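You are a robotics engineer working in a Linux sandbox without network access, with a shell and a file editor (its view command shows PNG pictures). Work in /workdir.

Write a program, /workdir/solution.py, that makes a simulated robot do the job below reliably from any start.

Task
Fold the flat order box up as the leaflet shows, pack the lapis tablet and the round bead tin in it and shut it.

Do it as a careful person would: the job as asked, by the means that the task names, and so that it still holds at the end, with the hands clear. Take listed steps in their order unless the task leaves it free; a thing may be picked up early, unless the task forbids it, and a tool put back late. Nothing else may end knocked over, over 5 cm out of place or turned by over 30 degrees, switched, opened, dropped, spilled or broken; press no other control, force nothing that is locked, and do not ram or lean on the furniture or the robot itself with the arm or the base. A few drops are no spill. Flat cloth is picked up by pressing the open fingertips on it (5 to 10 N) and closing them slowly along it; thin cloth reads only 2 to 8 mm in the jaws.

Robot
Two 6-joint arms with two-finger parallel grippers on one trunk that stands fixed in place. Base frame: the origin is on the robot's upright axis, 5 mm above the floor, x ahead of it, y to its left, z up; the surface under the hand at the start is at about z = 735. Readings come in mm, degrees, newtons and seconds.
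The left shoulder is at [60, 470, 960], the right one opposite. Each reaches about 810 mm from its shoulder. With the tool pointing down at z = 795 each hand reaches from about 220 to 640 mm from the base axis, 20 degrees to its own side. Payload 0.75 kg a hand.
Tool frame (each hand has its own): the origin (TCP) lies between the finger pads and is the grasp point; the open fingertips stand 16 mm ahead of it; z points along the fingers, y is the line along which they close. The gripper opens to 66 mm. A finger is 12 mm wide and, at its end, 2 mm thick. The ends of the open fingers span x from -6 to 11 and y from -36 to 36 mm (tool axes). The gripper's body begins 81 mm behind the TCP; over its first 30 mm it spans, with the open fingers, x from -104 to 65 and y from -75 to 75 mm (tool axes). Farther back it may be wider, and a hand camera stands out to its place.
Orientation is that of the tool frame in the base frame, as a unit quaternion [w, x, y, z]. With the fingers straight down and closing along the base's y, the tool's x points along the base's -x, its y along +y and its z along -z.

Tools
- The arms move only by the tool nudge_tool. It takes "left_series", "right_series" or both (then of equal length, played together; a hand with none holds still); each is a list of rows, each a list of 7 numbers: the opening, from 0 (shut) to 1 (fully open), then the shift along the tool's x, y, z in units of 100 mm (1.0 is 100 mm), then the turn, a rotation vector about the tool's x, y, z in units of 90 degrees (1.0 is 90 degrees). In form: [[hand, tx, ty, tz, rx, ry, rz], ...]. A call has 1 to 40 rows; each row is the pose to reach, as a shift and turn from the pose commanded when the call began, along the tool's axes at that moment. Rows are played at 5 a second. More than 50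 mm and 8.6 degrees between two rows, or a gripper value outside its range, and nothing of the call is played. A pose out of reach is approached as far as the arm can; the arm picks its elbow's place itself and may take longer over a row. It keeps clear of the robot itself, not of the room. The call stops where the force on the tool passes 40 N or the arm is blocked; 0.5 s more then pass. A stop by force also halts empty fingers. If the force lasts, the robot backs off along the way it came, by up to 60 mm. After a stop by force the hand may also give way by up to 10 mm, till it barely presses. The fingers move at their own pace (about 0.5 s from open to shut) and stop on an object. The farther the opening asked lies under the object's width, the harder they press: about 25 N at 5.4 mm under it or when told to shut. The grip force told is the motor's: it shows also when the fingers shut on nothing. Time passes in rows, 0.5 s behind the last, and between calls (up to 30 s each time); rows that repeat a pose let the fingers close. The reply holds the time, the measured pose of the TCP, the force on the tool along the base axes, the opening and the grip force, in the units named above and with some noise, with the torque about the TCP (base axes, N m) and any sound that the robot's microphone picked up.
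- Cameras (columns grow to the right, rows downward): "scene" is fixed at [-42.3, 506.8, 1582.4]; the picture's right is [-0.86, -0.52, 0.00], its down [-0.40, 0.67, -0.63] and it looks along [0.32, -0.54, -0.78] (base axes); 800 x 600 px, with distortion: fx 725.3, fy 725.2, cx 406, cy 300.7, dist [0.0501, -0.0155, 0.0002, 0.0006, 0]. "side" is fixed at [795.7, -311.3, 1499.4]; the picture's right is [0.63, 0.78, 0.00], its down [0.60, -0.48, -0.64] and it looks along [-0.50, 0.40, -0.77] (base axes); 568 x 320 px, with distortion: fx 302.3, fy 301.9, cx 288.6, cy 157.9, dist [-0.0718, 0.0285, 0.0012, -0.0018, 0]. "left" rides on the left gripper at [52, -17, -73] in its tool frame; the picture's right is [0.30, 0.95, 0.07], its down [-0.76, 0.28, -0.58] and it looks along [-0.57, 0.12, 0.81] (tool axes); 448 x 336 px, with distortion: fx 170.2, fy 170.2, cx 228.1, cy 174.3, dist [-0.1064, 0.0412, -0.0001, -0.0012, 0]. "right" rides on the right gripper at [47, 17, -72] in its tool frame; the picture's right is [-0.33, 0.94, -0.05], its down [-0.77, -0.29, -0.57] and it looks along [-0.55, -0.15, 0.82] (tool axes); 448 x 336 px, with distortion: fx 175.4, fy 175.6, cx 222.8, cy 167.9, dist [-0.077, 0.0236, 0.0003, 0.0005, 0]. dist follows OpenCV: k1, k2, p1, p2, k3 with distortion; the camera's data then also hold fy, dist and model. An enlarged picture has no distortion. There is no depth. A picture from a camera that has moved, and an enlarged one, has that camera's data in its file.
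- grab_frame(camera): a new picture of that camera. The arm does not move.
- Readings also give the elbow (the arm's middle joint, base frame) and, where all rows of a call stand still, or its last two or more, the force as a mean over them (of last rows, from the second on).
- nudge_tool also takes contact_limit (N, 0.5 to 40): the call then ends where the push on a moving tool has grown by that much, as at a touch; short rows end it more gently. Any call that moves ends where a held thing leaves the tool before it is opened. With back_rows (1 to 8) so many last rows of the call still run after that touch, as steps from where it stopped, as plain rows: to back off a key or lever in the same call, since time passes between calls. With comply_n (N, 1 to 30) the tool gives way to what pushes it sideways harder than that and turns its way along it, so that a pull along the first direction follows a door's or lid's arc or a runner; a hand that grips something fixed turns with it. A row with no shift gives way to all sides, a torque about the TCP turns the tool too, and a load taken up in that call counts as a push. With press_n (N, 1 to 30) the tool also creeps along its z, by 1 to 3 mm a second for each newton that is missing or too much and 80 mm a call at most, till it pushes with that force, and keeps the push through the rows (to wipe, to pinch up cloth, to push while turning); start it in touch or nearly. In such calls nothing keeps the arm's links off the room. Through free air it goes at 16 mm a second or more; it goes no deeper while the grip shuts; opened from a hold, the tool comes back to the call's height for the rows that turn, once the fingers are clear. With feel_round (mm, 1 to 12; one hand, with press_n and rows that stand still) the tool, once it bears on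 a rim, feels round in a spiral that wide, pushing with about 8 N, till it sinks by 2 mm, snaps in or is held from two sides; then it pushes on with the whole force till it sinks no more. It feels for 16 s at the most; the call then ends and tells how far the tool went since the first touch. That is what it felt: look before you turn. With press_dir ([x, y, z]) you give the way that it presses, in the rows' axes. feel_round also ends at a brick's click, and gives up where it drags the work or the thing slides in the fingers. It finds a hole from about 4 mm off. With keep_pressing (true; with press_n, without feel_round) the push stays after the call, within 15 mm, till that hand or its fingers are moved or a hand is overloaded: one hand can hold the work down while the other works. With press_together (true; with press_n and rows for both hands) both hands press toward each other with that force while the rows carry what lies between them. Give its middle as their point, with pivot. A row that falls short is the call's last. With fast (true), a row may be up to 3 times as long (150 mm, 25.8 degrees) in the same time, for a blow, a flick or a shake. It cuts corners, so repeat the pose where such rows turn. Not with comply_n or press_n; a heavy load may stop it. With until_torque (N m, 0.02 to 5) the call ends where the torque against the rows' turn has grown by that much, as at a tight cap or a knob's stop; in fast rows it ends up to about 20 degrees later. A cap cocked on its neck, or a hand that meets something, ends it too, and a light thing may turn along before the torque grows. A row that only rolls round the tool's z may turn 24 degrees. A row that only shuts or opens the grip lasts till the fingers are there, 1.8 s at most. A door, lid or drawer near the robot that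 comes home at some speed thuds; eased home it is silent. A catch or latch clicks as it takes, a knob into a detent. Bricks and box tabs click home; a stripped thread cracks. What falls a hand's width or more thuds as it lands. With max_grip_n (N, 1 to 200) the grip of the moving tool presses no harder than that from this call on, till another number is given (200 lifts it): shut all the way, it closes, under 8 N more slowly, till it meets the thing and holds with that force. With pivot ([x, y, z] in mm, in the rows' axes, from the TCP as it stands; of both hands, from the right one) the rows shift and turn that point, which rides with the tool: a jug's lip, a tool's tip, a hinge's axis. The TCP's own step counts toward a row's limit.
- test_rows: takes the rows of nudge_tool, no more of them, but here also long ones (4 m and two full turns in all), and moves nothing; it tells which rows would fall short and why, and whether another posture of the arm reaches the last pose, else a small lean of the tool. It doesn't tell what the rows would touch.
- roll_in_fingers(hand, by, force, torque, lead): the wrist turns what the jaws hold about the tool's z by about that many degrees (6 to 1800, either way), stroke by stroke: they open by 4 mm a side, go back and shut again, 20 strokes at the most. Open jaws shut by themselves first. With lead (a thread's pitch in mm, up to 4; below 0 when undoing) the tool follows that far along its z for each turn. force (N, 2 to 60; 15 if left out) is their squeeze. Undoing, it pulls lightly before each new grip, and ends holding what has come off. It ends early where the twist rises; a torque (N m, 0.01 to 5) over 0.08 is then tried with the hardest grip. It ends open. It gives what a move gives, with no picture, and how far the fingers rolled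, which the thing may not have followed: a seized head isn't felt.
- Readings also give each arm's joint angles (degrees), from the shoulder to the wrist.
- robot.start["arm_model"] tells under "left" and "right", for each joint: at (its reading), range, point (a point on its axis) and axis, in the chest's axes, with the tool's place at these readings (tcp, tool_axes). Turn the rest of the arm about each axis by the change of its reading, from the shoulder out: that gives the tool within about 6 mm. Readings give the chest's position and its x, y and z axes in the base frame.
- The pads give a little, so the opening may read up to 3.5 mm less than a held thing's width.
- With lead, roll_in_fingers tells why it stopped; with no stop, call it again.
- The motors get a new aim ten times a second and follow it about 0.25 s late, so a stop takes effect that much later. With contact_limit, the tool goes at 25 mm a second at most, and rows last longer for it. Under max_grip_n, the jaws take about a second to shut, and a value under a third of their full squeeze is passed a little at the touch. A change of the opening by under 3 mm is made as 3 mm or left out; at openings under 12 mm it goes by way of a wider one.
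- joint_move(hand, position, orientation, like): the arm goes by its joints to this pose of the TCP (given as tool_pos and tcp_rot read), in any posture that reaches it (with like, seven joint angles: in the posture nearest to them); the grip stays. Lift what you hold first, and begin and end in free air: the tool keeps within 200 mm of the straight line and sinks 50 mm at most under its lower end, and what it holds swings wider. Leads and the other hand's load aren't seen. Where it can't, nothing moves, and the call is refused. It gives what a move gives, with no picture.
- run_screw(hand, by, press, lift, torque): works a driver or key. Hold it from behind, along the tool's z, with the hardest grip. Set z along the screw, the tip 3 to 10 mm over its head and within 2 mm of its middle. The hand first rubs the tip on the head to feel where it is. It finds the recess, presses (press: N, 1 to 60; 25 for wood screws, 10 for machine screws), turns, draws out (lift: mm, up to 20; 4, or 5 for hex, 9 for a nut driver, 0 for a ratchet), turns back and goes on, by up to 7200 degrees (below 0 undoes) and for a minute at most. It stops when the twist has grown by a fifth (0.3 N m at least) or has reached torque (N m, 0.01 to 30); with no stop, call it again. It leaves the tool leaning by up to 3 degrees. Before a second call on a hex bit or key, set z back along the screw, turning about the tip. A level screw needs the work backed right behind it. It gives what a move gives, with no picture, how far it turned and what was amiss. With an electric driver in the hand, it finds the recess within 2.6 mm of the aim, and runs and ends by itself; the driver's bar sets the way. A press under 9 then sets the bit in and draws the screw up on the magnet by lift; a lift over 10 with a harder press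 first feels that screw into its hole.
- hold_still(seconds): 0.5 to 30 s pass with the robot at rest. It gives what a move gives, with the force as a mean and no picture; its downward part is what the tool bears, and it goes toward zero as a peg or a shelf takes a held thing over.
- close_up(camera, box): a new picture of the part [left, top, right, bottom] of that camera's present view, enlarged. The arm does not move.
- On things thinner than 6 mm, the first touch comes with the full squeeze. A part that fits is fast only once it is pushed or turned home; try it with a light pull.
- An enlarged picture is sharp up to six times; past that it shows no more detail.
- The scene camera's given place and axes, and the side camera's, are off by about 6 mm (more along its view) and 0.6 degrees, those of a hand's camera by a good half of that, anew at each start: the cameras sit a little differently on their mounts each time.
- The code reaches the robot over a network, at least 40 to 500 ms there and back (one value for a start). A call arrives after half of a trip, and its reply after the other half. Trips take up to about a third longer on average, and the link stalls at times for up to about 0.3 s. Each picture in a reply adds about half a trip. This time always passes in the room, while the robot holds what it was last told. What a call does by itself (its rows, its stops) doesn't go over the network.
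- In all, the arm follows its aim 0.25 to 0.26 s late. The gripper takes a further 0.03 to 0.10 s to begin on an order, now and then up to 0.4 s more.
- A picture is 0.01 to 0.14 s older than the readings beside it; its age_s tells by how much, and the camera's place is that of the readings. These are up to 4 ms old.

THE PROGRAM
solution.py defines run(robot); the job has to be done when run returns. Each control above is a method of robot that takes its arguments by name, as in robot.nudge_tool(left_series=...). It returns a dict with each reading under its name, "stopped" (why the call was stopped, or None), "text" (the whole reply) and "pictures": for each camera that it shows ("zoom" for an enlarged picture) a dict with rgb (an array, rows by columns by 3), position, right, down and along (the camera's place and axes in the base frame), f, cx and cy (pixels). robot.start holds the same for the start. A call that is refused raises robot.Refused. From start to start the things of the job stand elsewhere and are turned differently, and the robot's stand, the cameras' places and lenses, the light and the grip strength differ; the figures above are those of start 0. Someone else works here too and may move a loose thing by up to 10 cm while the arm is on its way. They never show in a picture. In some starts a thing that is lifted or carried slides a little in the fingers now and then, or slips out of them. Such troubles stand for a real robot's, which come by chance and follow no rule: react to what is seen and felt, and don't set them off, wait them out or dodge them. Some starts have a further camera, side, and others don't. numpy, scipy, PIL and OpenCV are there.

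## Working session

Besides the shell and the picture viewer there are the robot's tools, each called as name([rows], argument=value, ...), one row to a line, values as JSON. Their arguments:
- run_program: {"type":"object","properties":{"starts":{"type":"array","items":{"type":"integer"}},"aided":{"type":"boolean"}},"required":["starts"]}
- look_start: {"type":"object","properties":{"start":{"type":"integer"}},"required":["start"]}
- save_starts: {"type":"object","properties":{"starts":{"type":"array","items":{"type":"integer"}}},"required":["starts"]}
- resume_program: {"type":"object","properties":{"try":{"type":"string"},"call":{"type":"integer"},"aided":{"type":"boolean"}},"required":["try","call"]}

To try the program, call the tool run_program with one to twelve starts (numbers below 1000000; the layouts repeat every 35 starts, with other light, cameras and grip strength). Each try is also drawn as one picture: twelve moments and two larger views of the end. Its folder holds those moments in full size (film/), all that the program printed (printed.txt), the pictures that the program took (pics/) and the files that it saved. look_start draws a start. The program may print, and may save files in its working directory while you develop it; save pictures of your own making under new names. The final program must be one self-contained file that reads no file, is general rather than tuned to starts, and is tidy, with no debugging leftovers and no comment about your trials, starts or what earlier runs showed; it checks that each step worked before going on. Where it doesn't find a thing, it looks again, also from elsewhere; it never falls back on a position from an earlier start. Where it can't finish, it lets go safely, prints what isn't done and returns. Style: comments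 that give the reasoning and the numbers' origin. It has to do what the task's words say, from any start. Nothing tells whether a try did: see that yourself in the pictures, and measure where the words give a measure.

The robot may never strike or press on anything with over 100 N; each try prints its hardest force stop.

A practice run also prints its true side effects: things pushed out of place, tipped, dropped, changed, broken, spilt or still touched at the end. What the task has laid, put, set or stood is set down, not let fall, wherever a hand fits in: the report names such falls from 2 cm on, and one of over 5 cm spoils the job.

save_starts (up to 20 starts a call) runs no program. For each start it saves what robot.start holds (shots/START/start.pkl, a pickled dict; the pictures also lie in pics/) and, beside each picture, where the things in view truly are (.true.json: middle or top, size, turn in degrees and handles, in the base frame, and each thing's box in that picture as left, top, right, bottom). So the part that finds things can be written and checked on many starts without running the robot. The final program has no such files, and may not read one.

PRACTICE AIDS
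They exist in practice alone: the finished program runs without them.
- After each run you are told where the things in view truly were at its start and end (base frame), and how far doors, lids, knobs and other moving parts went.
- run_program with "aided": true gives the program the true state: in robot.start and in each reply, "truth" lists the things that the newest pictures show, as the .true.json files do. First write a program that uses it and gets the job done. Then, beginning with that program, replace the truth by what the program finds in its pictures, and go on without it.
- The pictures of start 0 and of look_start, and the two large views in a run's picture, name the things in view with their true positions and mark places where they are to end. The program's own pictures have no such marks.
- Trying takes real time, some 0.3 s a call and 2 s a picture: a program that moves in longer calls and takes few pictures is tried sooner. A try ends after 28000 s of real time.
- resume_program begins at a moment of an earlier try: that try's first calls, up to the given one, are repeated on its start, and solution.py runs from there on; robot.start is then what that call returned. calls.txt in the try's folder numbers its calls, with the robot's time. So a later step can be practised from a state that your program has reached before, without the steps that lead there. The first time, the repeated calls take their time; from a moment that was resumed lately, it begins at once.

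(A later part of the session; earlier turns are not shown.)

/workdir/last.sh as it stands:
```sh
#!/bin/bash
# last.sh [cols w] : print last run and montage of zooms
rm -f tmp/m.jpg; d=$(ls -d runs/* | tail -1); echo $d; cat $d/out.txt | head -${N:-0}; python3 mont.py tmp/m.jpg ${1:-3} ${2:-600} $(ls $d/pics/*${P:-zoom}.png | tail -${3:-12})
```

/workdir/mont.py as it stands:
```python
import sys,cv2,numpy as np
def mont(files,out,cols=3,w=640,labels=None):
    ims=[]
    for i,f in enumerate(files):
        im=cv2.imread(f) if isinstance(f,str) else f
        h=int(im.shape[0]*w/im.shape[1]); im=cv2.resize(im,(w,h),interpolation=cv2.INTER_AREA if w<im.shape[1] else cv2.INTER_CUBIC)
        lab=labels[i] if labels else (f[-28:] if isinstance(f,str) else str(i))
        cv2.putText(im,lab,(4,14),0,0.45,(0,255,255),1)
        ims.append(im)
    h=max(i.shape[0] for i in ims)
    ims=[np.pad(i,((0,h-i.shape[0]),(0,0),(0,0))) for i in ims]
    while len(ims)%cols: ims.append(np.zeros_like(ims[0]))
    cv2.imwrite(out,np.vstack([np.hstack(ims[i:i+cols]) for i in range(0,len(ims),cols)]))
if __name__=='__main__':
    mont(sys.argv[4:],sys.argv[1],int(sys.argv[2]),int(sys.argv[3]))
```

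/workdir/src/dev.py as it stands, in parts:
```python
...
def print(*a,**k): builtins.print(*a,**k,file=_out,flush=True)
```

```bash
cd /workdir; N=60 bash last.sh 4 400
```

```text
runs/013_start7
11 down B[391, -75, 736] -7 t0  0.0 L [ 2.1 -2.8 13.7] R [-135.3   -9.9    1.1] [-2.8 -0.7  5.3]
12 in B[391, -75, 736] -7 t0  0.1 L [ 2.5 -2.6 13.8] R [-129.2   -9.4    1.2] [-6.1  2.5 -0.7]
13 a3 B[391, -75, 736] -7 t0 Rs2 1.8 L [ 2.6 -2.8 15. ] R [-129.    -9.7    2.7] [-4.3  2.1 -5.6]
14 a6 B[391, -75, 736] -7 t0 Rs4 3.9 L [ 3.2 -3.2 13. ] R [-128.8   -9.9    4.3] [-5.7  2.8 -5.7]
15 a8 B[392, -75, 736] -6 t0 Rs2 1.5 L [ 2.  -3.8 12.2] R [-127.8  -11.6    6. ] [-3.2  1.1 -4.7]
16 a10 B[392, -75, 736] -6 t0 Rs1 0.8 L [ 1.8 -2.  14.4] R [-120.   -11.1   10.3] [ 0.3  0.5 -3.9]
[-15.4  19.  123.1  46.8  75.9 -56.6]
24  B[392, -75, 736] -6 t0 Rs1 -0.0 L [ 1.7 -1.4 14.9] R [  -0.2 -316.    11. ] [-3.5  1.6  4. ]
25 down B[391, -75, 736] -6 t0 Rs1 0.0 L [ 3.5 -4.3 11.7] R [   0.3 -315.8    4.4] [-9.6  1.1 18. ]
26 y B[391, -75, 736] -6 t0 Rs1 0.0 L [ 0.   2.  17.8] R [   1.6 -309.1    3. ] [ 4.  -1.4 -2.2]
27 y B[391, -75, 736] -6 t0 Rs1 0.0 L [ 0.5  0.5 16. ] R [   1.7 -304.4    2.9] [ 3.5 -1.9 -2.5]
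28 y B[391, -75, 736] -6 t0 Rs1 0.0 L [ 0.3  0.2 16.1] R [   1.5 -301.3    2.8] [ 4.7 -3.5 -1.9]
29 y B[391, -75, 736] -6 t0 Rs1 0.0 L [ 0.8 -0.4 16. ] R [   1.5 -296.8    3.1] [ 4.2 -3.3 -1.5]
31 z B[391, -75, 736] -6 t0 Rs1 0.0 L [ 0.9  0.3 16.7] R [  -1.1 -294.4    3.8] [ 2.7 -0.8 -5.6]
32 z B[391, -75, 736] -6 t0 Rs1 0.0 L [ 0.6 -0.9 16.1] R [  -0.7 -293.4    6. ] [ 4.1 -0.8 -5.2]
33 z B[391, -75, 736] -6 t0 Rs1 0.0 L [-0.1 -0.5 17.2] R [  -0.8 -293.     7.3] [ 3.1  0.2 -4.8]
34 z B[391, -75, 736] -6 t0 Rs1 0.0 L [ 0.6  0.  16.2] R [  -1.4 -291.9    9. ] [ 4.5 -1.1 -4.9]
35 z B[391, -75, 736] -6 t0 Rs1 0.0 L [ 0.9 -0.1 15.8] R [  -0.6 -291.5   11.9] [ 3.2 -1.6 -5.5]
36 z B[391, -75, 736] -6 t0 Rs1 0.0 L [ 0.6 -1.4 16.9] R [  -1.  -290.1   15.2] [ 3.3 -0.9 -5.8]
37 z B[391, -75, 736] -6 t0 Rs1 0.0 L [ 0.7 -0.5 16.6] R [  -0.5 -288.9   20.5] [ 4.6 -1.2 -6.1]
38  B[391, -75, 736] -6 t0 Rs1 0.0 L [ 0.7 -0.5 16.6] R [  -0.5 -288.9   20.5] [ 4.6 -1.2 -6.1]
```

```bash
cd /workdir && cat src/10_geometry.py src/15_hand.py
```

```text
from collections import namedtuple

import cv2
import numpy as np
from numpy.linalg import inv, norm
from scipy.optimize import least_squares
from scipy.spatial.transform import Rotation


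class Trouble(Exception):
    """A step could not be brought off."""


# ---------------------------------------------------------------- geometry

X, Y, Z = np.eye(3)


def unit(v):
    v = np.asarray(v, float)
    return v / norm(v)


def sin(deg):
    return np.sin(np.radians(deg))


def cos(deg):
    return np.cos(np.radians(deg))


def rx(a):
    return np.array([[1, 0, 0], [0, cos(a), -sin(a)], [0, sin(a), cos(a)]])


def ry(a):
    return np.array([[cos(a), 0, sin(a)], [0, 1, 0], [-sin(a), 0, cos(a)]])


def rz(a):
    return np.array([[cos(a), -sin(a), 0], [sin(a), cos(a), 0], [0, 0, 1]])


def about(axis, deg):
    return Rotation.from_rotvec(unit(axis) * deg, degrees=True).as_matrix()


def heading(v):
    return np.degrees(np.arctan2(v[1], v[0]))


def wrap(deg):
    return (deg + 180) % 360 - 180


def pose(place=(0, 0, 0), axes=np.eye(3)):
    T = np.eye(4)
    T[:3, :3], T[:3, 3] = axes, place
    return T


def apply(T, points):
    return np.asarray(points, float) @ T[:3, :3].T + T[:3, 3]


def small(v):
    """The pose of a shift (mm) and a rotation vector (degrees)."""
    return pose(v[:3], cv2.Rodrigues(np.radians(np.asarray(v[3:6], float)))[0])


def between(A, B):
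    """The shift and turn that lead from pose A to pose B, in A's axes."""
    D = inv(A) @ B
    return np.r_[D[:3, 3], Rotation.from_matrix(D[:3, :3]).as_rotvec(degrees=True)]


def aim(along, closing):
    """Tool axes with the fingers pointing `along`, closing as nearly along `closing` as can be."""
    z = unit(along)
    y = unit(closing - z * np.dot(z, closing))
    return np.column_stack([np.cross(y, z), y, z])


def block(x, y, z, step=8):
    """Points on the faces of a box that spans these three ranges."""
    grids = [np.linspace(*r, int(abs(r[1] - r[0]) / step) + 2) for r in (x, y, z)]
    points = np.stack(np.meshgrid(*grids, indexing="ij"), -1)
    inner = np.zeros(points.shape[:3], bool)
    inner[1:-1, 1:-1, 1:-1] = True
    return points[~inner]


def finger(side, opening, step=4):
    """Points on a finger: a wedge that grows from 10 x 1.5 mm at its tip to 58 x 20 mm at 70 mm."""
    u, v, back = block((-1, 1), (0, 1), (0, 22 / step), .25).T
    back = back * step * 4
    grown = np.minimum(back, 70)
    inner = opening / 2 + .08 * grown
    thick = 1.5 + .3 * np.minimum(back, 60)
    return np.column_stack([u * (5 + .34 * grown), side * (inner + v * thick), -back])


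def hand_parts(opening, side):
    """The convex parts of a hand as points, from the fingertips (measured in pictures of it)."""
    return [finger(1, opening), finger(-1, opening),
            block((-33, 33), (-77, 77), (-104, -88)),                       # rail
            block((-38, 20), (-35, 35), (-145, -104)),                      # motor
            block((-24, 24), (-26, 26), (-216, -145)),                      # wrist
            block((-110, -55), (-28, 28), (-150, -112)),                    # housing on the back
            block((-55, -38), (-15, 15), (-150, -125)),                     # and its bracket
            block((20, 66), (-17 * side - 10, -17 * side + 10), (-112, -88))]  # hand camera
```

```bash
cd /workdir && cat src/20_arm.py src/dev.py e4.py fake.py last.sh
```

```text
# ---------------------------------------------------------------- the arms

TIP = pose([0, 0, 16])      # every pose in this program is that of the fingertips, not the TCP
OPEN = 66.0
# Link lengths, from the joint points in arm_model: the upper arm is cranked 60 by 300.
UPPER, CRANK = np.hypot(60, 300), np.degrees(np.arctan2(60, 300))
FOREARM, HAND = 300.0, 216.0
TOOL_AT_ZERO = np.array([[0, 0, 1.], [0, 1, 0], [-1, 0, 0]])
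# A joint rests off its command by SAG degrees per N m of weight, give or take the PLAY that
# friction holds it in (measured as reading minus command; the rest is learnt while moving).
SAG = np.array([.26, .175, .11, .55, .43, 1.6])
PLAY = np.array([.21, .6, .48, .2, .27, .25])
PLAY_PER_NM = np.array([0, .07, 0, 0, 0, 0])

# A point of a path: the fingertips' pose, the opening (None keeps it) and a force to bear on with.
Step = namedtuple("Step", "pose grip push", defaults=(None, np.zeros(3)))


class Arm:
    """One arm's kinematics, with the errors between command, reading and true pose."""

    def __init__(self, name, start):
        model = start["arm_model"][name]
        self.name = name
        self.side = 1 if name == "left" else -1
        self.shoulder = np.add(model["point"][1], [0, 0, start["chest position"][2]])
        self.limits = np.delete(model["range"], 2, 0)
        self.offset = np.zeros(6)       # true joint angle minus reading
        self.flex = np.zeros(6)         # more of that, per N m of weight
        self.mount = np.eye(4)          # the hand camera, seen from the fingertips
        self.way = np.zeros(6)          # which way each joint last turned, -1 to 1
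        self.learnt = np.zeros((2, 6))  # what SAG and PLAY miss, turning down and turning up
        self.update(start)
        self.command = self.read
        self.sent = self.q
        self.goal = self.tip
        self.grip = self.width
        self.push = np.zeros(3)
        self.free = True

    def update(self, reply):
        w, *xyz = reply[self.name + "_tcp_rot"]
        axes = Rotation.from_quat([*xyz, w]).as_matrix()
        self.read = pose(reply[self.name + "_tool_pos"], axes) @ TIP
        # The pose is steadier than the angles told; these only pick the wrist's posture.
        told = np.delete(reply[self.name + "_joint angles"], 2)
        told[[0, 3, 5]] *= -self.side
        self.q = self.solve(self.read, told)
        self.width = reply[self.name + "_grip_width"]
        self.force = np.array(reply[self.name + "_wrist_force"])

    def chain(self, q):
        """Fingertip pose, elbow, wrist and the six joint axes."""
        waist = rz(q[0])
        elbow = self.shoulder + waist @ ry(q[1] + CRANK) @ Z * UPPER
        fore = waist @ ry(q[1] + q[2] - 90) @ rx(q[3])
        wrist = elbow + fore[:, 0] * FOREARM
        hand = fore @ ry(q[4]) @ rx(q[5])
        axes = np.array([Z, waist[:, 1], waist[:, 1], fore[:, 0], fore[:, 1], hand[:, 0]])
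        return pose(wrist + hand[:, 0] * HAND, hand @ TOOL_AT_ZERO), elbow, wrist, axes

    def forward(self, q):
        return self.chain(q)[0]

    def solve(self, T, like=None):
        """Joint angles for a pose; out of reach, those of the stretched arm."""
        w = T[:3, 3] - HAND * T[:3, 2] - self.shoulder
        d = np.clip(norm(w), 50, UPPER + FOREARM - .01)
        q0 = heading(w)
        q1 = heading([w[2], norm(w[:2])]) - CRANK - np.degrees(
            np.arccos((UPPER ** 2 + d * d - FOREARM ** 2) / (2 * UPPER * d)))
        q2 = CRANK + np.degrees(np.arccos((d * d - UPPER ** 2 - FOREARM ** 2) / (2 * UPPER * FOREARM)))
        W = (rz(q0) @ ry(q1 + q2 - 90)).T @ T[:3, :3] @ TOOL_AT_ZERO.T
        q = np.array([q0, q1, q2, heading([-W[2, 0], W[1, 0]]),
                      np.degrees(np.arccos(np.clip(W[0, 0], -1, 1))), heading([W[0, 2], W[0, 1]])])
        flipped = wrap(q * [1, 1, 1, 1, -1, 1] + [0, 0, 0, 180, 0, 180])
        if like is not None and abs(flipped - like).sum() < abs(q - like).sum():
            return flipped
        return q

    def slack(self, q):
        """Degrees left to the nearest joint limit, or to an elbow too straight to steer."""
        return min((q - self.limits[:, 0]).min(), (self.limits[:, 1] - q).min(), q[2] - CRANK - 10)

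    def weight(self, q):
        """Torque of the links' weight on each joint, N m (rough masses: only its shape matters)."""
        T, elbow, wrist, axes = self.chain(q)
        places = np.array([self.shoulder, self.shoulder, elbow, wrist, wrist, wrist])
        torque = np.zeros(6)
        for kg, centre, borne_by in ((.8, .3 * self.shoulder + .7 * elbow, 2), (.75, (elbow + wrist) / 2, 3),
                                     (.9, apply(T, [-12, 0, -136]), 6)):
            lever = (centre - places) / 1000
            torque[:borne_by] += (9.81 * kg * (lever[:, 0] * axes[:, 1] - lever[:, 1] * axes[:, 0]))[:borne_by]
        return torque

    def torque(self, q, force):
        """Joint torques, N m, that make the fingertips bear on with this force."""
        T, elbow, wrist, axes = self.chain(q)
        places = np.array([self.shoulder, self.shoulder, elbow, wrist, wrist, wrist])
        return (np.cross(T[:3, 3] - places, force) * axes).sum(1) / 1000

    def true_pose(self, q):
        return self.forward(q + self.offset + self.flex * self.weight(q))

    @property
    def tip(self):
        return self.true_pose(self.q)

    def reading_for(self, T, like=None):
        q = self.solve(T, like)
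        return q - self.offset - self.flex * self.weight(q)

    def lag(self, q, way):
        """Reading minus command for joints that came to rest turning that way."""
        load = self.weight(q)
        learnt = (self.learnt[0] * (1 - way) + self.learnt[1] * (1 + way)) / 2
        return SAG * load - way * (PLAY + PLAY_PER_NM * abs(load)) + learnt

    def learn(self, rate):
        miss = np.clip(self.q - self.sent - self.lag(self.q, self.way), -.6, .6)
        self.learnt[0] += rate * miss * (self.way < -.9)
        self.learnt[1] += rate * miss * (self.way > .9)
        self.learnt = np.clip(self.learnt, -1.5, 1.5)


class Arms:
    """Moves both arms through true fingertip poses, ahead of their sag and friction."""

    def __init__(self, robot):
        self.robot = robot
        self.left, self.right = self.both = Arm("left", robot.start), Arm("right", robot.start)
        self.reply = robot.start

    def call(self, tool, **arguments):
        self.reply = getattr(self.robot, tool)(**arguments)
        for arm in self.both:
            arm.update(self.reply)
        return self.reply

    def swing(self, arm, T):
        """Go by the joints, through free air. This also tells us the command anew."""
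        q = arm.reading_for(T)
        way = np.sign(q - arm.q)
        sent = q - arm.lag(q, way)
        tcp = arm.forward(sent) @ inv(TIP)
        like = np.insert(sent, 2, 0)
        like[[0, 4, 6]] *= -arm.side
        self.call("joint_move", hand=arm.name, position=tcp[:3, 3].tolist(), like=like.tolist(),
                  orientation=np.roll(Rotation.from_matrix(tcp[:3, :3]).as_quat(), 1).tolist())
        arm.way, arm.sent, arm.command, arm.goal = way, sent, tcp @ TIP, T

    def move(self, paths, speed=120, free=True, rest=0, **options):
        """Follow {arm: [Step or pose, ...]} at `speed` mm/s; lists of equal length go in step.
        `free` says that the hands end in the air, so the joints' lag can be learnt from them."""
        legs = {arm: [p if isinstance(p, Step) else Step(p) for p in (path if isinstance(path, list) else [path])]
                for arm, path in paths.items()}
        rows = {arm: [] for arm in legs}
        state = {arm: (Step(arm.goal, arm.grip, arm.push), arm.way,
                       arm.q if arm.free else arm.reading_for(arm.goal, arm.q)) for arm in legs}
        for k in range(max(map(len, legs.values()))):
            ends = {arm: leg[min(k, len(leg) - 1)] for arm, leg in legs.items()}
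            spans = {arm: between(state[arm][0].pose, ends[arm].pose) for arm in legs}
            # Five rows a second. A degree of turn counts as 4 mm, what it moves the wrist by,
            # and a newton as 1 mm, what the arm gives under it.
            length = max(max(norm(s[:3]), 4 * norm(s[3:]), norm(ends[arm].push - state[arm][0].push))
                         for arm, s in spans.items())
            count = int(length * 5 / speed + .9) or 1
            for arm, end in ends.items():
                begin, way, q = state[arm]
                end = end._replace(grip=begin.grip) if end.grip is None else end
                for t in np.arange(1, count + 1) / count:
                    before, q = q, arm.reading_for(begin.pose @ small(spans[arm] * t), q)
                    if arm.slack(q) < 2:
                        raise Trouble(f"the {arm.name} arm cannot reach {q.round()}")
                    way = np.clip(way + (q - before) / .04, -1, 1)
                    push = begin.push + (end.push - begin.push) * t
                    extra = SAG * arm.torque(q, push) if push.any() else 0
                    if end.push.any():
                        way = way * np.minimum(1, abs(q - before) / .02)   # at rest, friction needs no help
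                    rows[arm].append((q - arm.lag(q, way) + extra, begin.grip + (end.grip - begin.grip) * t))
                state[arm] = end, way, q
        for arm in legs:
            rows[arm] += rows[arm][-1:] * rest
            (arm.goal, arm.grip, arm.push), arm.way, _ = state[arm]
            arm.free = free
        done = self.play(rows, options)
        if done and free:
            for arm in legs:
                arm.learn(.5)
        return done

    def play(self, rows, options):
        """Send joint-space rows as nudges, halving any that pass 50 mm or 8.6 degrees."""
        arms = list(rows)
        todo = [[(arm.forward(q), grip) for arm, (q, grip) in zip(arms, row)] for row in zip(*rows.values())]
        while todo:
            series, last = [], [arm.command for arm in arms]
            while todo and len(series) < 40:
                steps = [between(A, B) for A, (B, _) in zip(last, todo[0])]
                if any(norm(s[:3]) > 49 or norm(s[3:]) > 8.3 for s in steps):
                    todo.insert(0, [(A @ small(s / 2), g) for A, s, (_, g) in zip(last, steps, todo[0])])
                    continue
                series.append(todo.pop(0))
                last = [T for T, _ in series[-1]]
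                if any(norm(between(arm.command, T)[3:]) > 120 for arm, T in zip(arms, last)):
                    break
            scale = np.repeat([100., 90.], 3)
            reply = self.call("nudge_tool", **options, **{
                arm.name + "_series": [[row[i][1] / OPEN, *(between(arm.command, row[i][0]) / scale).tolist()]
                                       for row in series] for i, arm in enumerate(arms)})
            for arm, T in zip(arms, last):
                arm.command, arm.sent = T, arm.solve(T, arm.q)
            if "short by" in reply["text"]:
                raise Trouble("a row fell short")
            if reply["stopped"]:
                for arm in arms:
                    arm.sent = arm.q - arm.lag(arm.q, 0 * arm.way)
                    arm.command, arm.goal, arm.push = arm.forward(arm.sent), arm.tip, np.zeros(3)
                return False
        return True

    def settle(self, arm, within=1.0):
        """Repeat the goal until the fingertips read that near to it."""
        for _ in range(4):
            if norm(between(arm.tip, arm.goal)[:3]) < within:
                break
            self.move({arm: arm.goal})


import pickle
np.set_printoptions(precision=1,suppress=True,linewidth=220)
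SHORT={'right side':'Rs','left side':'Ls','right front ear':'Rf','left front ear':'Lf','right back ear':'Rb','left back ear':'Lb','front wall':'F','wall top':'T','inner wall':'I','back wall':'Bk','lid':'Lid','right lid wing':'Rw','left lid wing':'Lw','lid flap':'Fl'}
class Spy:
    """dev wrapper: logs all calls"""
    def __init__(s,robot):
        s.r=robot; s.start=robot.start; s.Refused=robot.Refused; s.log=[]; s.n=0; s.T={}; s.seen=set(); s.eat('start',{},robot.start)
    def eat(s,name,k,r):
        d={a:b for a,b in r.items() if a!='pictures'}; d['pics']={c:{a:b for a,b in p.items() if a!='rgb'} for c,p in r.get('pictures',{}).items()}
        d['call']=name; d['n']=s.n; s.log.append(d); s.t=r.get('time_s',getattr(s,'t',0))
        if r.get('truth'):
            s.seen=set()
            for t in r['truth']:
                n=t['name'].replace('flat order box','').strip() or 'B'; n=SHORT.get(n,n); s.T[n]=t; s.seen.add(n)
        odd=[l for l in r.get('text','').split('\n') if not l.startswith(('time_s','left_','right_','chest','left joints','right joints'))]
        if odd and name not in('grab_frame','close_up'): print('  #',s.n,name,r.get('stopped'),'|'.join(odd)[:300])
    def __getattr__(s,name):
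        def f(**k):
            r=getattr(s.r,name)(**k); s.n+=1; s.eat(name,k,r); return r
        return f
    def save(s): pickle.dump(s.log,open('log.pkl','wb'))
    def state(s):
        if 'B' not in s.T: return ''
        b=s.T['B']; return f"B{[int(v) for v in b['centre']]} {wrap(b['yaw']-180):.0f} t{b.get('tilt',0):.0f} "+' '.join(f"{n}{s.T[n]['now']:.0f}" for n in SHORT.values() if n in s.seen and abs(s.T[n]['now'])>.6)
    def zoom(s,p,size=400,cam='scene'):
        c=s.cams[cam]; q=np.asarray(p)-c['position']; z=q@c['along']; u=c['f']*q@c['right']/z+c['cx']; v=c['f']*q@c['down']/z+c['cy']; w=size/2*c['f']/z; H,W=c['shape']
        return s.close_up(camera=cam,box=[int(max(0,u-w)),int(max(0,v-w*.75)),int(min(W,u+w)),int(min(H,v+w*.75))])
def cams_of(start): return {n:{**{k:v for k,v in c.items() if k!='rgb'},'shape':c['rgb'].shape[:2]} for n,c in start['pictures'].items()}

import builtins
_out=open('out.txt','w')
def print(*a,**k): builtins.print(*a,**k,file=_out,flush=True)
def run(robot):
    r=Spy(robot); r.cams=cams_of(robot.start); A=Arms(r); L,R=A.both
    R.offset=np.array([-0.29,-0.04,0.39,0.58,-0.81,.45]); L.offset=np.array([-0.79,2.49,-0.84,3.57,2.71,-1.5]); L.flex=np.array([0,-.09,-.43,-1.5,-1.25,0])
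    B=pose([391,-75,734.3],rz(-7.2)); part='Rs'; off=33
    def show(t,pic=False):
        if pic: r.zoom(B[:3,3]+[0,-50,30],550)
        print(r.n,t,r.state(),r.T[part]['now'],'L',L.force,'R',apply(inv(B)@R.tip,[0,off,0]),R.force)
    try:
        aL=aim([.1,-.7,-.75],X); aR=aim([.15,.1,-.95],-X); F=pose([0,-33,0])
        A.swing(L,B@pose([0,50,150],aL)); A.swing(R,B@pose([-140,-10,150],aR)@F)
        A.move({L:Step(B@pose([45,20,12],aL),0),R:B@pose([-135,-10,10],aR)@F}); A.settle(R); A.settle(L)
        A.move({L:[B@pose([45,20,5],aL),Step(B@pose([45,20,5],aL),0,-25*Z)],R:B@pose([-135,-10,1],aR)@F},speed=30,free=False); show('down',1)
        def arc(a,rad,f=0): return Step(B@pose([-81.5-rad*cos(a),-10,1+rad*sin(a)],aR)@F,None,B[:3,:3]@[cos(a),0,-sin(a)]*f)
        A.move({R:[arc(0,47),arc(0,47,8)]},speed=20,free=False); show('in')
        for a in(3,6,8,10,12,14,16,18,20,23,26,30,35,40,45):
            A.move({R:arc(a,47,8)},speed=10,free=False); show('a%d'%a)
            if a>8 and r.T[part]['now']<2: break
        for top in(45,90,120,150) if r.T[part]['now']>12 else ():
            A.move({R:[arc(a,40) for a in range(45,top+1,15)]},speed=40,free=False); show('push',1)
            A.move({R:[arc(a,40) for a in range(top,14,-15)]},speed=60,free=False); show('let go')
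        # shallow wedge at the lid flap
        A.move({R:B@pose([-140,-30,100],aR)@F}); part='Fl'; off=0
        a2=aim([-.25,.75,-.6],Z)
        A.swing(R,B@pose([0,-320,120],a2)); print(R.q); A.move({R:Step(B@pose([0,-316,10],a2),0)}); A.settle(R); r.close_up(camera='right',box=[130,90,310,200]); show('')
        A.move({R:B@pose([0,-316,0],a2)},speed=20,free=False); show('down')
        for y in(-308,-304,-300,-296): A.move({R:B@pose([0,y,1],a2)},speed=20,free=False); show('y')
        r.close_up(camera='right',box=[130,90,310,200])
        for z in(3,5,7,9,12,15,20): A.move({R:B@pose([0,-296+z/3,z],a2)},speed=20,free=False); show('z')
        show('',1)
    finally: r.save()
# dry run: a robot that just follows its commands
import sys,pickle,numpy as np,runpy
from scipy.spatial.transform import Rotation as Rot
class Fake:
    class Refused(Exception): pass
    def __init__(s,n):
        import json,glob
        s.start=pickle.load(open(f'shots/{n}/start.pkl','rb')); s.start['truth']=[t for f in glob.glob(f'shots/{n}/pics/*true.json') for t in json.load(open(f))['things']]+[{'name':'flat order box lid flap','now':0}]
        s.r=dict(s.start,text=''); s.G=None
    def setp(s,h,T):
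        s.r[h+'_tool_pos']=T[:3,3]; s.r[h+'_tcp_rot']=np.roll(Rot.from_matrix(T[:3,:3]).as_quat(),1)
        a=s.arms[h]; q=a.solve(T@s.G['TIP'],a.q)
        if abs(q[4])<7: print('near singular',h,q.round())
        a.q=q; j=np.insert(q,2,0); j[[0,4,6]]*=-a.side; s.r[h+'_joint angles']=j
    def getp(s,h): return s.G['pose'](s.r[h+'_tool_pos'],Rot.from_quat(np.roll(s.r[h+'_tcp_rot'],-1)).as_matrix())
    def joint_move(s,hand,position,orientation,like):
        a=s.arms[hand]; a.q=np.delete(like,2); a.q[[0,3,5]]*=-a.side
        s.setp(hand,s.G['pose'](position,Rot.from_quat(np.roll(orientation,-1)).as_matrix())); return s.r
    def nudge_tool(s,**k):
        for h in('left','right'):
            T=s.getp(h)
            for row in k.get(h+'_series',[]): s.setp(h,T@s.G['small'](np.array(row[1:])*np.repeat([100,90],3))); s.r[h+'_grip_width']=row[0]*66
        return s.r
    def __getattr__(s,n): return lambda **k:s.r
if __name__=='__main__':
    G=runpy.run_path('solution.py'); f=Fake(int(sys.argv[1])); f.G=G; f.arms={h:G['Arm'](h,f.start) for h in('left','right')}; G['run'](f)
#!/bin/bash
# last.sh [cols w] : print last run and montage of zooms
rm -f tmp/m.jpg; d=$(ls -d runs/* | tail -1); echo $d; cat $d/out.txt | head -${N:-0}; python3 mont.py tmp/m.jpg ${1:-3} ${2:-600} $(ls $d/pics/*${P:-zoom}.png | tail -${3:-12})
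```

View /workdir/tmp/m.jpg

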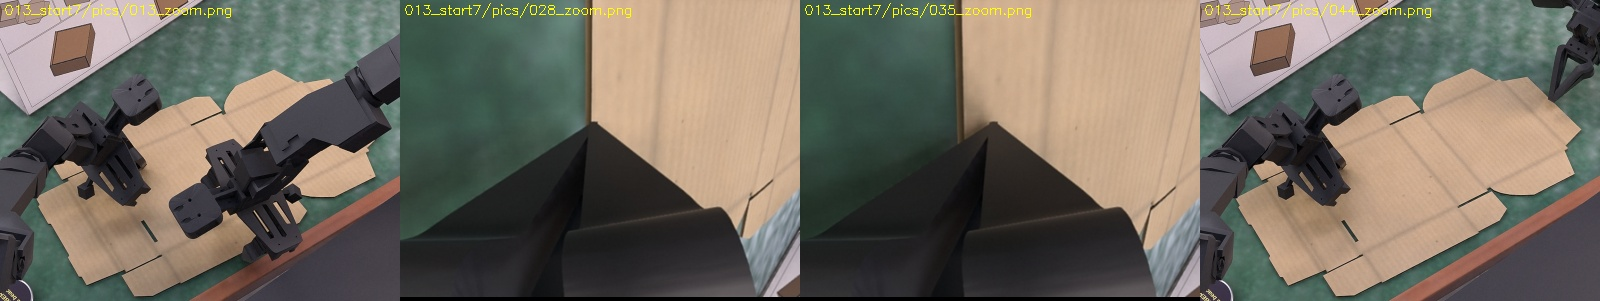

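View /workdir/start0/pics/000_scene.png

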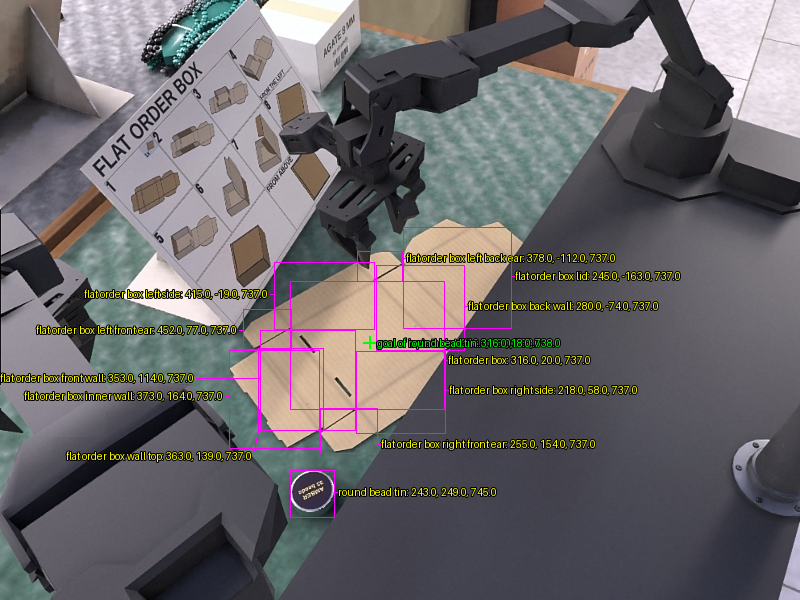

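```bash
cd /workdir && ls . tmp runs runs/013_start7 && cat runs/013_start7/out.txt && python3 -c "
import json
d=json.load(open('shots/7/pics/000_scene.true.json'))
for t in d['things']: print(t)
print({k:v for k,v in d.items() if k!='things'})"
```

```text
.:
cal1.py
cal2.py
col.py
e1.py
e2.py
e3.py
e4.py
e5.py
fake.py
geo.py
k.py
kin0.py
kin1.py
last.sh
lib0.py
log.pkl
mont.py
out.txt
pics
rect.py
runs
sag.py
sag2.py
shots
solution.py
src
start0
stiff.py
tmp
top.py

runs:
002_start0
003_start1
004_start7
005_start1
006_start7
007_start7
008_start7
009_start7
010_start7
011_start7
012_start7
013_start7

runs/013_start7:
calls.txt
film
film.png
log.pkl
out.txt
pics
printed.txt
solution.py

tmp:
cal7.pkl
m.jpg
m.png
rect.png
11 down B[391, -75, 736] -7 t0  0.0 L [ 2.1 -2.8 13.7] R [-135.3   -9.9    1.1] [-2.8 -0.7  5.3]
12 in B[391, -75, 736] -7 t0  0.1 L [ 2.5 -2.6 13.8] R [-129.2   -9.4    1.2] [-6.1  2.5 -0.7]
13 a3 B[391, -75, 736] -7 t0 Rs2 1.8 L [ 2.6 -2.8 15. ] R [-129.    -9.7    2.7] [-4.3  2.1 -5.6]
14 a6 B[391, -75, 736] -7 t0 Rs4 3.9 L [ 3.2 -3.2 13. ] R [-128.8   -9.9    4.3] [-5.7  2.8 -5.7]
15 a8 B[392, -75, 736] -6 t0 Rs2 1.5 L [ 2.  -3.8 12.2] R [-127.8  -11.6    6. ] [-3.2  1.1 -4.7]
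16 a10 B[392, -75, 736] -6 t0 Rs1 0.8 L [ 1.8 -2.  14.4] R [-120.   -11.1   10.3] [ 0.3  0.5 -3.9]
[-15.4  19.  123.1  46.8  75.9 -56.6]
24  B[392, -75, 736] -6 t0 Rs1 -0.0 L [ 1.7 -1.4 14.9] R [  -0.2 -316.    11. ] [-3.5  1.6  4. ]
25 down B[391, -75, 736] -6 t0 Rs1 0.0 L [ 3.5 -4.3 11.7] R [   0.3 -315.8    4.4] [-9.6  1.1 18. ]
26 y B[391, -75, 736] -6 t0 Rs1 0.0 L [ 0.   2.  17.8] R [   1.6 -309.1    3. ] [ 4.  -1.4 -2.2]
27 y B[391, -75, 736] -6 t0 Rs1 0.0 L [ 0.5  0.5 16. ] R [   1.7 -304.4    2.9] [ 3.5 -1.9 -2.5]
28 y B[391, -75, 736] -6 t0 Rs1 0.0 L [ 0.3  0.2 16.1] R [   1.5 -301.3    2.8] [ 4.7 -3.5 -1.9]
29 y B[391, -75, 736] -6 t0 Rs1 0.0 L [ 0.8 -0.4 16. ] R [   1.5 -296.8    3.1] [ 4.2 -3.3 -1.5]
31 z B[391, -75, 736] -6 t0 Rs1 0.0 L [ 0.9  0.3 16.7] R [  -1.1 -294.4    3.8] [ 2.7 -0.8 -5.6]
32 z B[391, -75, 736] -6 t0 Rs1 0.0 L [ 0.6 -0.9 16.1] R [  -0.7 -293.4    6. ] [ 4.1 -0.8 -5.2]
33 z B[391, -75, 736] -6 t0 Rs1 0.0 L [-0.1 -0.5 17.2] R [  -0.8 -293.     7.3] [ 3.1  0.2 -4.8]
34 z B[391, -75, 736] -6 t0 Rs1 0.0 L [ 0.6  0.  16.2] R [  -1.4 -291.9    9. ] [ 4.5 -1.1 -4.9]
35 z B[391, -75, 736] -6 t0 Rs1 0.0 L [ 0.9 -0.1 15.8] R [  -0.6 -291.5   11.9] [ 3.2 -1.6 -5.5]
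36 z B[391, -75, 736] -6 t0 Rs1 0.0 L [ 0.6 -1.4 16.9] R [  -1.  -290.1   15.2] [ 3.3 -0.9 -5.8]
37 z B[391, -75, 736] -6 t0 Rs1 0.0 L [ 0.7 -0.5 16.6] R [  -0.5 -288.9   20.5] [ 4.6 -1.2 -6.1]
38  B[391, -75, 736] -6 t0 Rs1 0.0 L [ 0.7 -0.5 16.6] R [  -0.5 -288.9   20.5] [ 4.6 -1.2 -6.1]
{'name': 'flat order box', 'centre': [391.0, -75.0, 736.0], 'size': [163.0, 153.0, 3.0], 'yaw': 173.0, 'tilt': 0, 'foot_top_z': [734.0, 737.0], 'box': [404, 263, 579, 406]}
{'name': 'lapis tablet', 'centre': [486.0, 283.0, 742.0], 'size': [77.0, 49.0, 16.0], 'yaw': 86.0, 'tilt': 0, 'foot_top_z': [734.0, 750.0], 'box': [193, 389, 230, 435]}
{'name': 'flat order box inside', 'top': [390.0, -76.0, 737.0], 'size': [136.0, 116.0], 'yaw': 173.0}
{'name': 'round bead tin', 'centre': [370.0, 200.0, 743.0], 'size': [56.0, 56.0, 18.0], 'yaw': 9.0, 'tilt': 0, 'foot_top_z': [734.0, 752.0], 'box': [279, 429, 332, 483]}
{'name': 'flat order box inner wall', 'centre': [410.0, 79.0, 736.0], 'handles': [[412.0, 95.0, 736.0]], 'moves': 'turns', 'axis': [0.99, -0.13, 0.0], 'pivot': [407.0, 56.0, 736.0], 'now': 0.0, 'shut_open': [90.0, 0.0], 'box': [333, 325, 427, 438]}
{'name': 'flat order box wall top', 'centre': [407.0, 52.0, 736.0], 'moves': 'turns', 'axis': [0.99, -0.13, 0.0], 'pivot': [406.0, 49.0, 736.0], 'now': -0.0, 'shut_open': [90.0, 0.0], 'box': [366, 323, 432, 423]}
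{'name': 'flat order box front wall', 'centre': [403.0, 25.0, 736.0], 'moves': 'turns', 'axis': [0.99, -0.13, 0.0], 'pivot': [400.0, 1.0, 736.0], 'now': -0.0, 'shut_open': [90.0, 0.0], 'box': [368, 307, 469, 424]}
{'name': 'flat order box right front ear', 'centre': [299.0, 40.0, 736.0], 'handles': [[306.0, 62.0, 736.0]], 'moves': 'turns', 'axis': [0.99, -0.13, 0.0], 'pivot': [294.0, 11.0, 736.0], 'now': -0.0, 'shut_open': [90.0, 0.0], 'box': [427, 405, 492, 451]}
{'name': 'flat order box right back ear', 'centre': [273.0, -161.0, 736.0], 'handles': [[275.0, -182.0, 736.0]], 'moves': 'turns', 'axis': [-0.99, 0.13, 0.0], 'pivot': [276.0, -134.0, 736.0], 'now': 0.0, 'shut_open': [90.0, 0.0], 'box': [578, 336, 632, 382]}
{'name': 'flat order box back wall', 'centre': [378.0, -175.0, 736.0], 'moves': 'turns', 'axis': [-0.99, 0.13, 0.0], 'pivot': [381.0, -151.0, 736.0], 'now': -0.0, 'shut_open': [90.0, 0.0], 'box': [506, 249, 611, 352]}
{'name': 'flat order box right side', 'centre': [286.0, -61.0, 736.0], 'moves': 'turns', 'axis': [0.13, 0.99, 0.0], 'pivot': [310.0, -64.0, 736.0], 'now': -0.0, 'shut_open': [90.0, 0.0], 'box': [471, 353, 600, 437]}
{'name': 'flat order box left front ear', 'centre': [508.0, 14.0, 736.0], 'handles': [[501.0, 37.0, 736.0]], 'moves': 'turns', 'axis': [0.99, -0.13, 0.0], 'pivot': [505.0, -16.0, 736.0], 'now': -0.0, 'shut_open': [90.0, 0.0], 'box': [351, 281, 405, 323]}
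{'name': 'flat order box right lid wing', 'centre': [271.0, -260.0, 736.0], 'handles': [[256.0, -270.0, 736.0]], 'moves': 'turns', 'axis': [0.13, 0.99, 0.0], 'pivot': [289.0, -260.0, 736.0], 'now': 0.0, 'shut_open': [90.0, 0.0], 'box': [612, 292, 708, 343]}
{'name': 'flat order box lid', 'centre': [366.0, -269.0, 736.0], 'moves': 'turns', 'axis': [-0.99, 0.13, 0.0], 'pivot': [375.0, -198.0, 736.0], 'now': 0.0, 'shut_open': [90.0, 0.0], 'box': [539, 214, 701, 334]}
{'name': 'flat order box left back ear', 'centre': [483.0, -187.0, 736.0], 'handles': [[470.0, -207.0, 736.0]], 'moves': 'turns', 'axis': [-0.99, 0.13, 0.0], 'pivot': [487.0, -161.0, 736.0], 'now': 0.0, 'shut_open': [90.0, 0.0], 'box': [486, 231, 537, 262]}
{'name': 'flat order box left side', 'centre': [495.0, -88.0, 736.0], 'moves': 'turns', 'axis': [-0.13, -0.99, 0.0], 'pivot': [471.0, -85.0, 736.0], 'now': -0.0, 'shut_open': [90.0, 0.0], 'box': [388, 240, 504, 306]}
{'time_s': 0.0}
```

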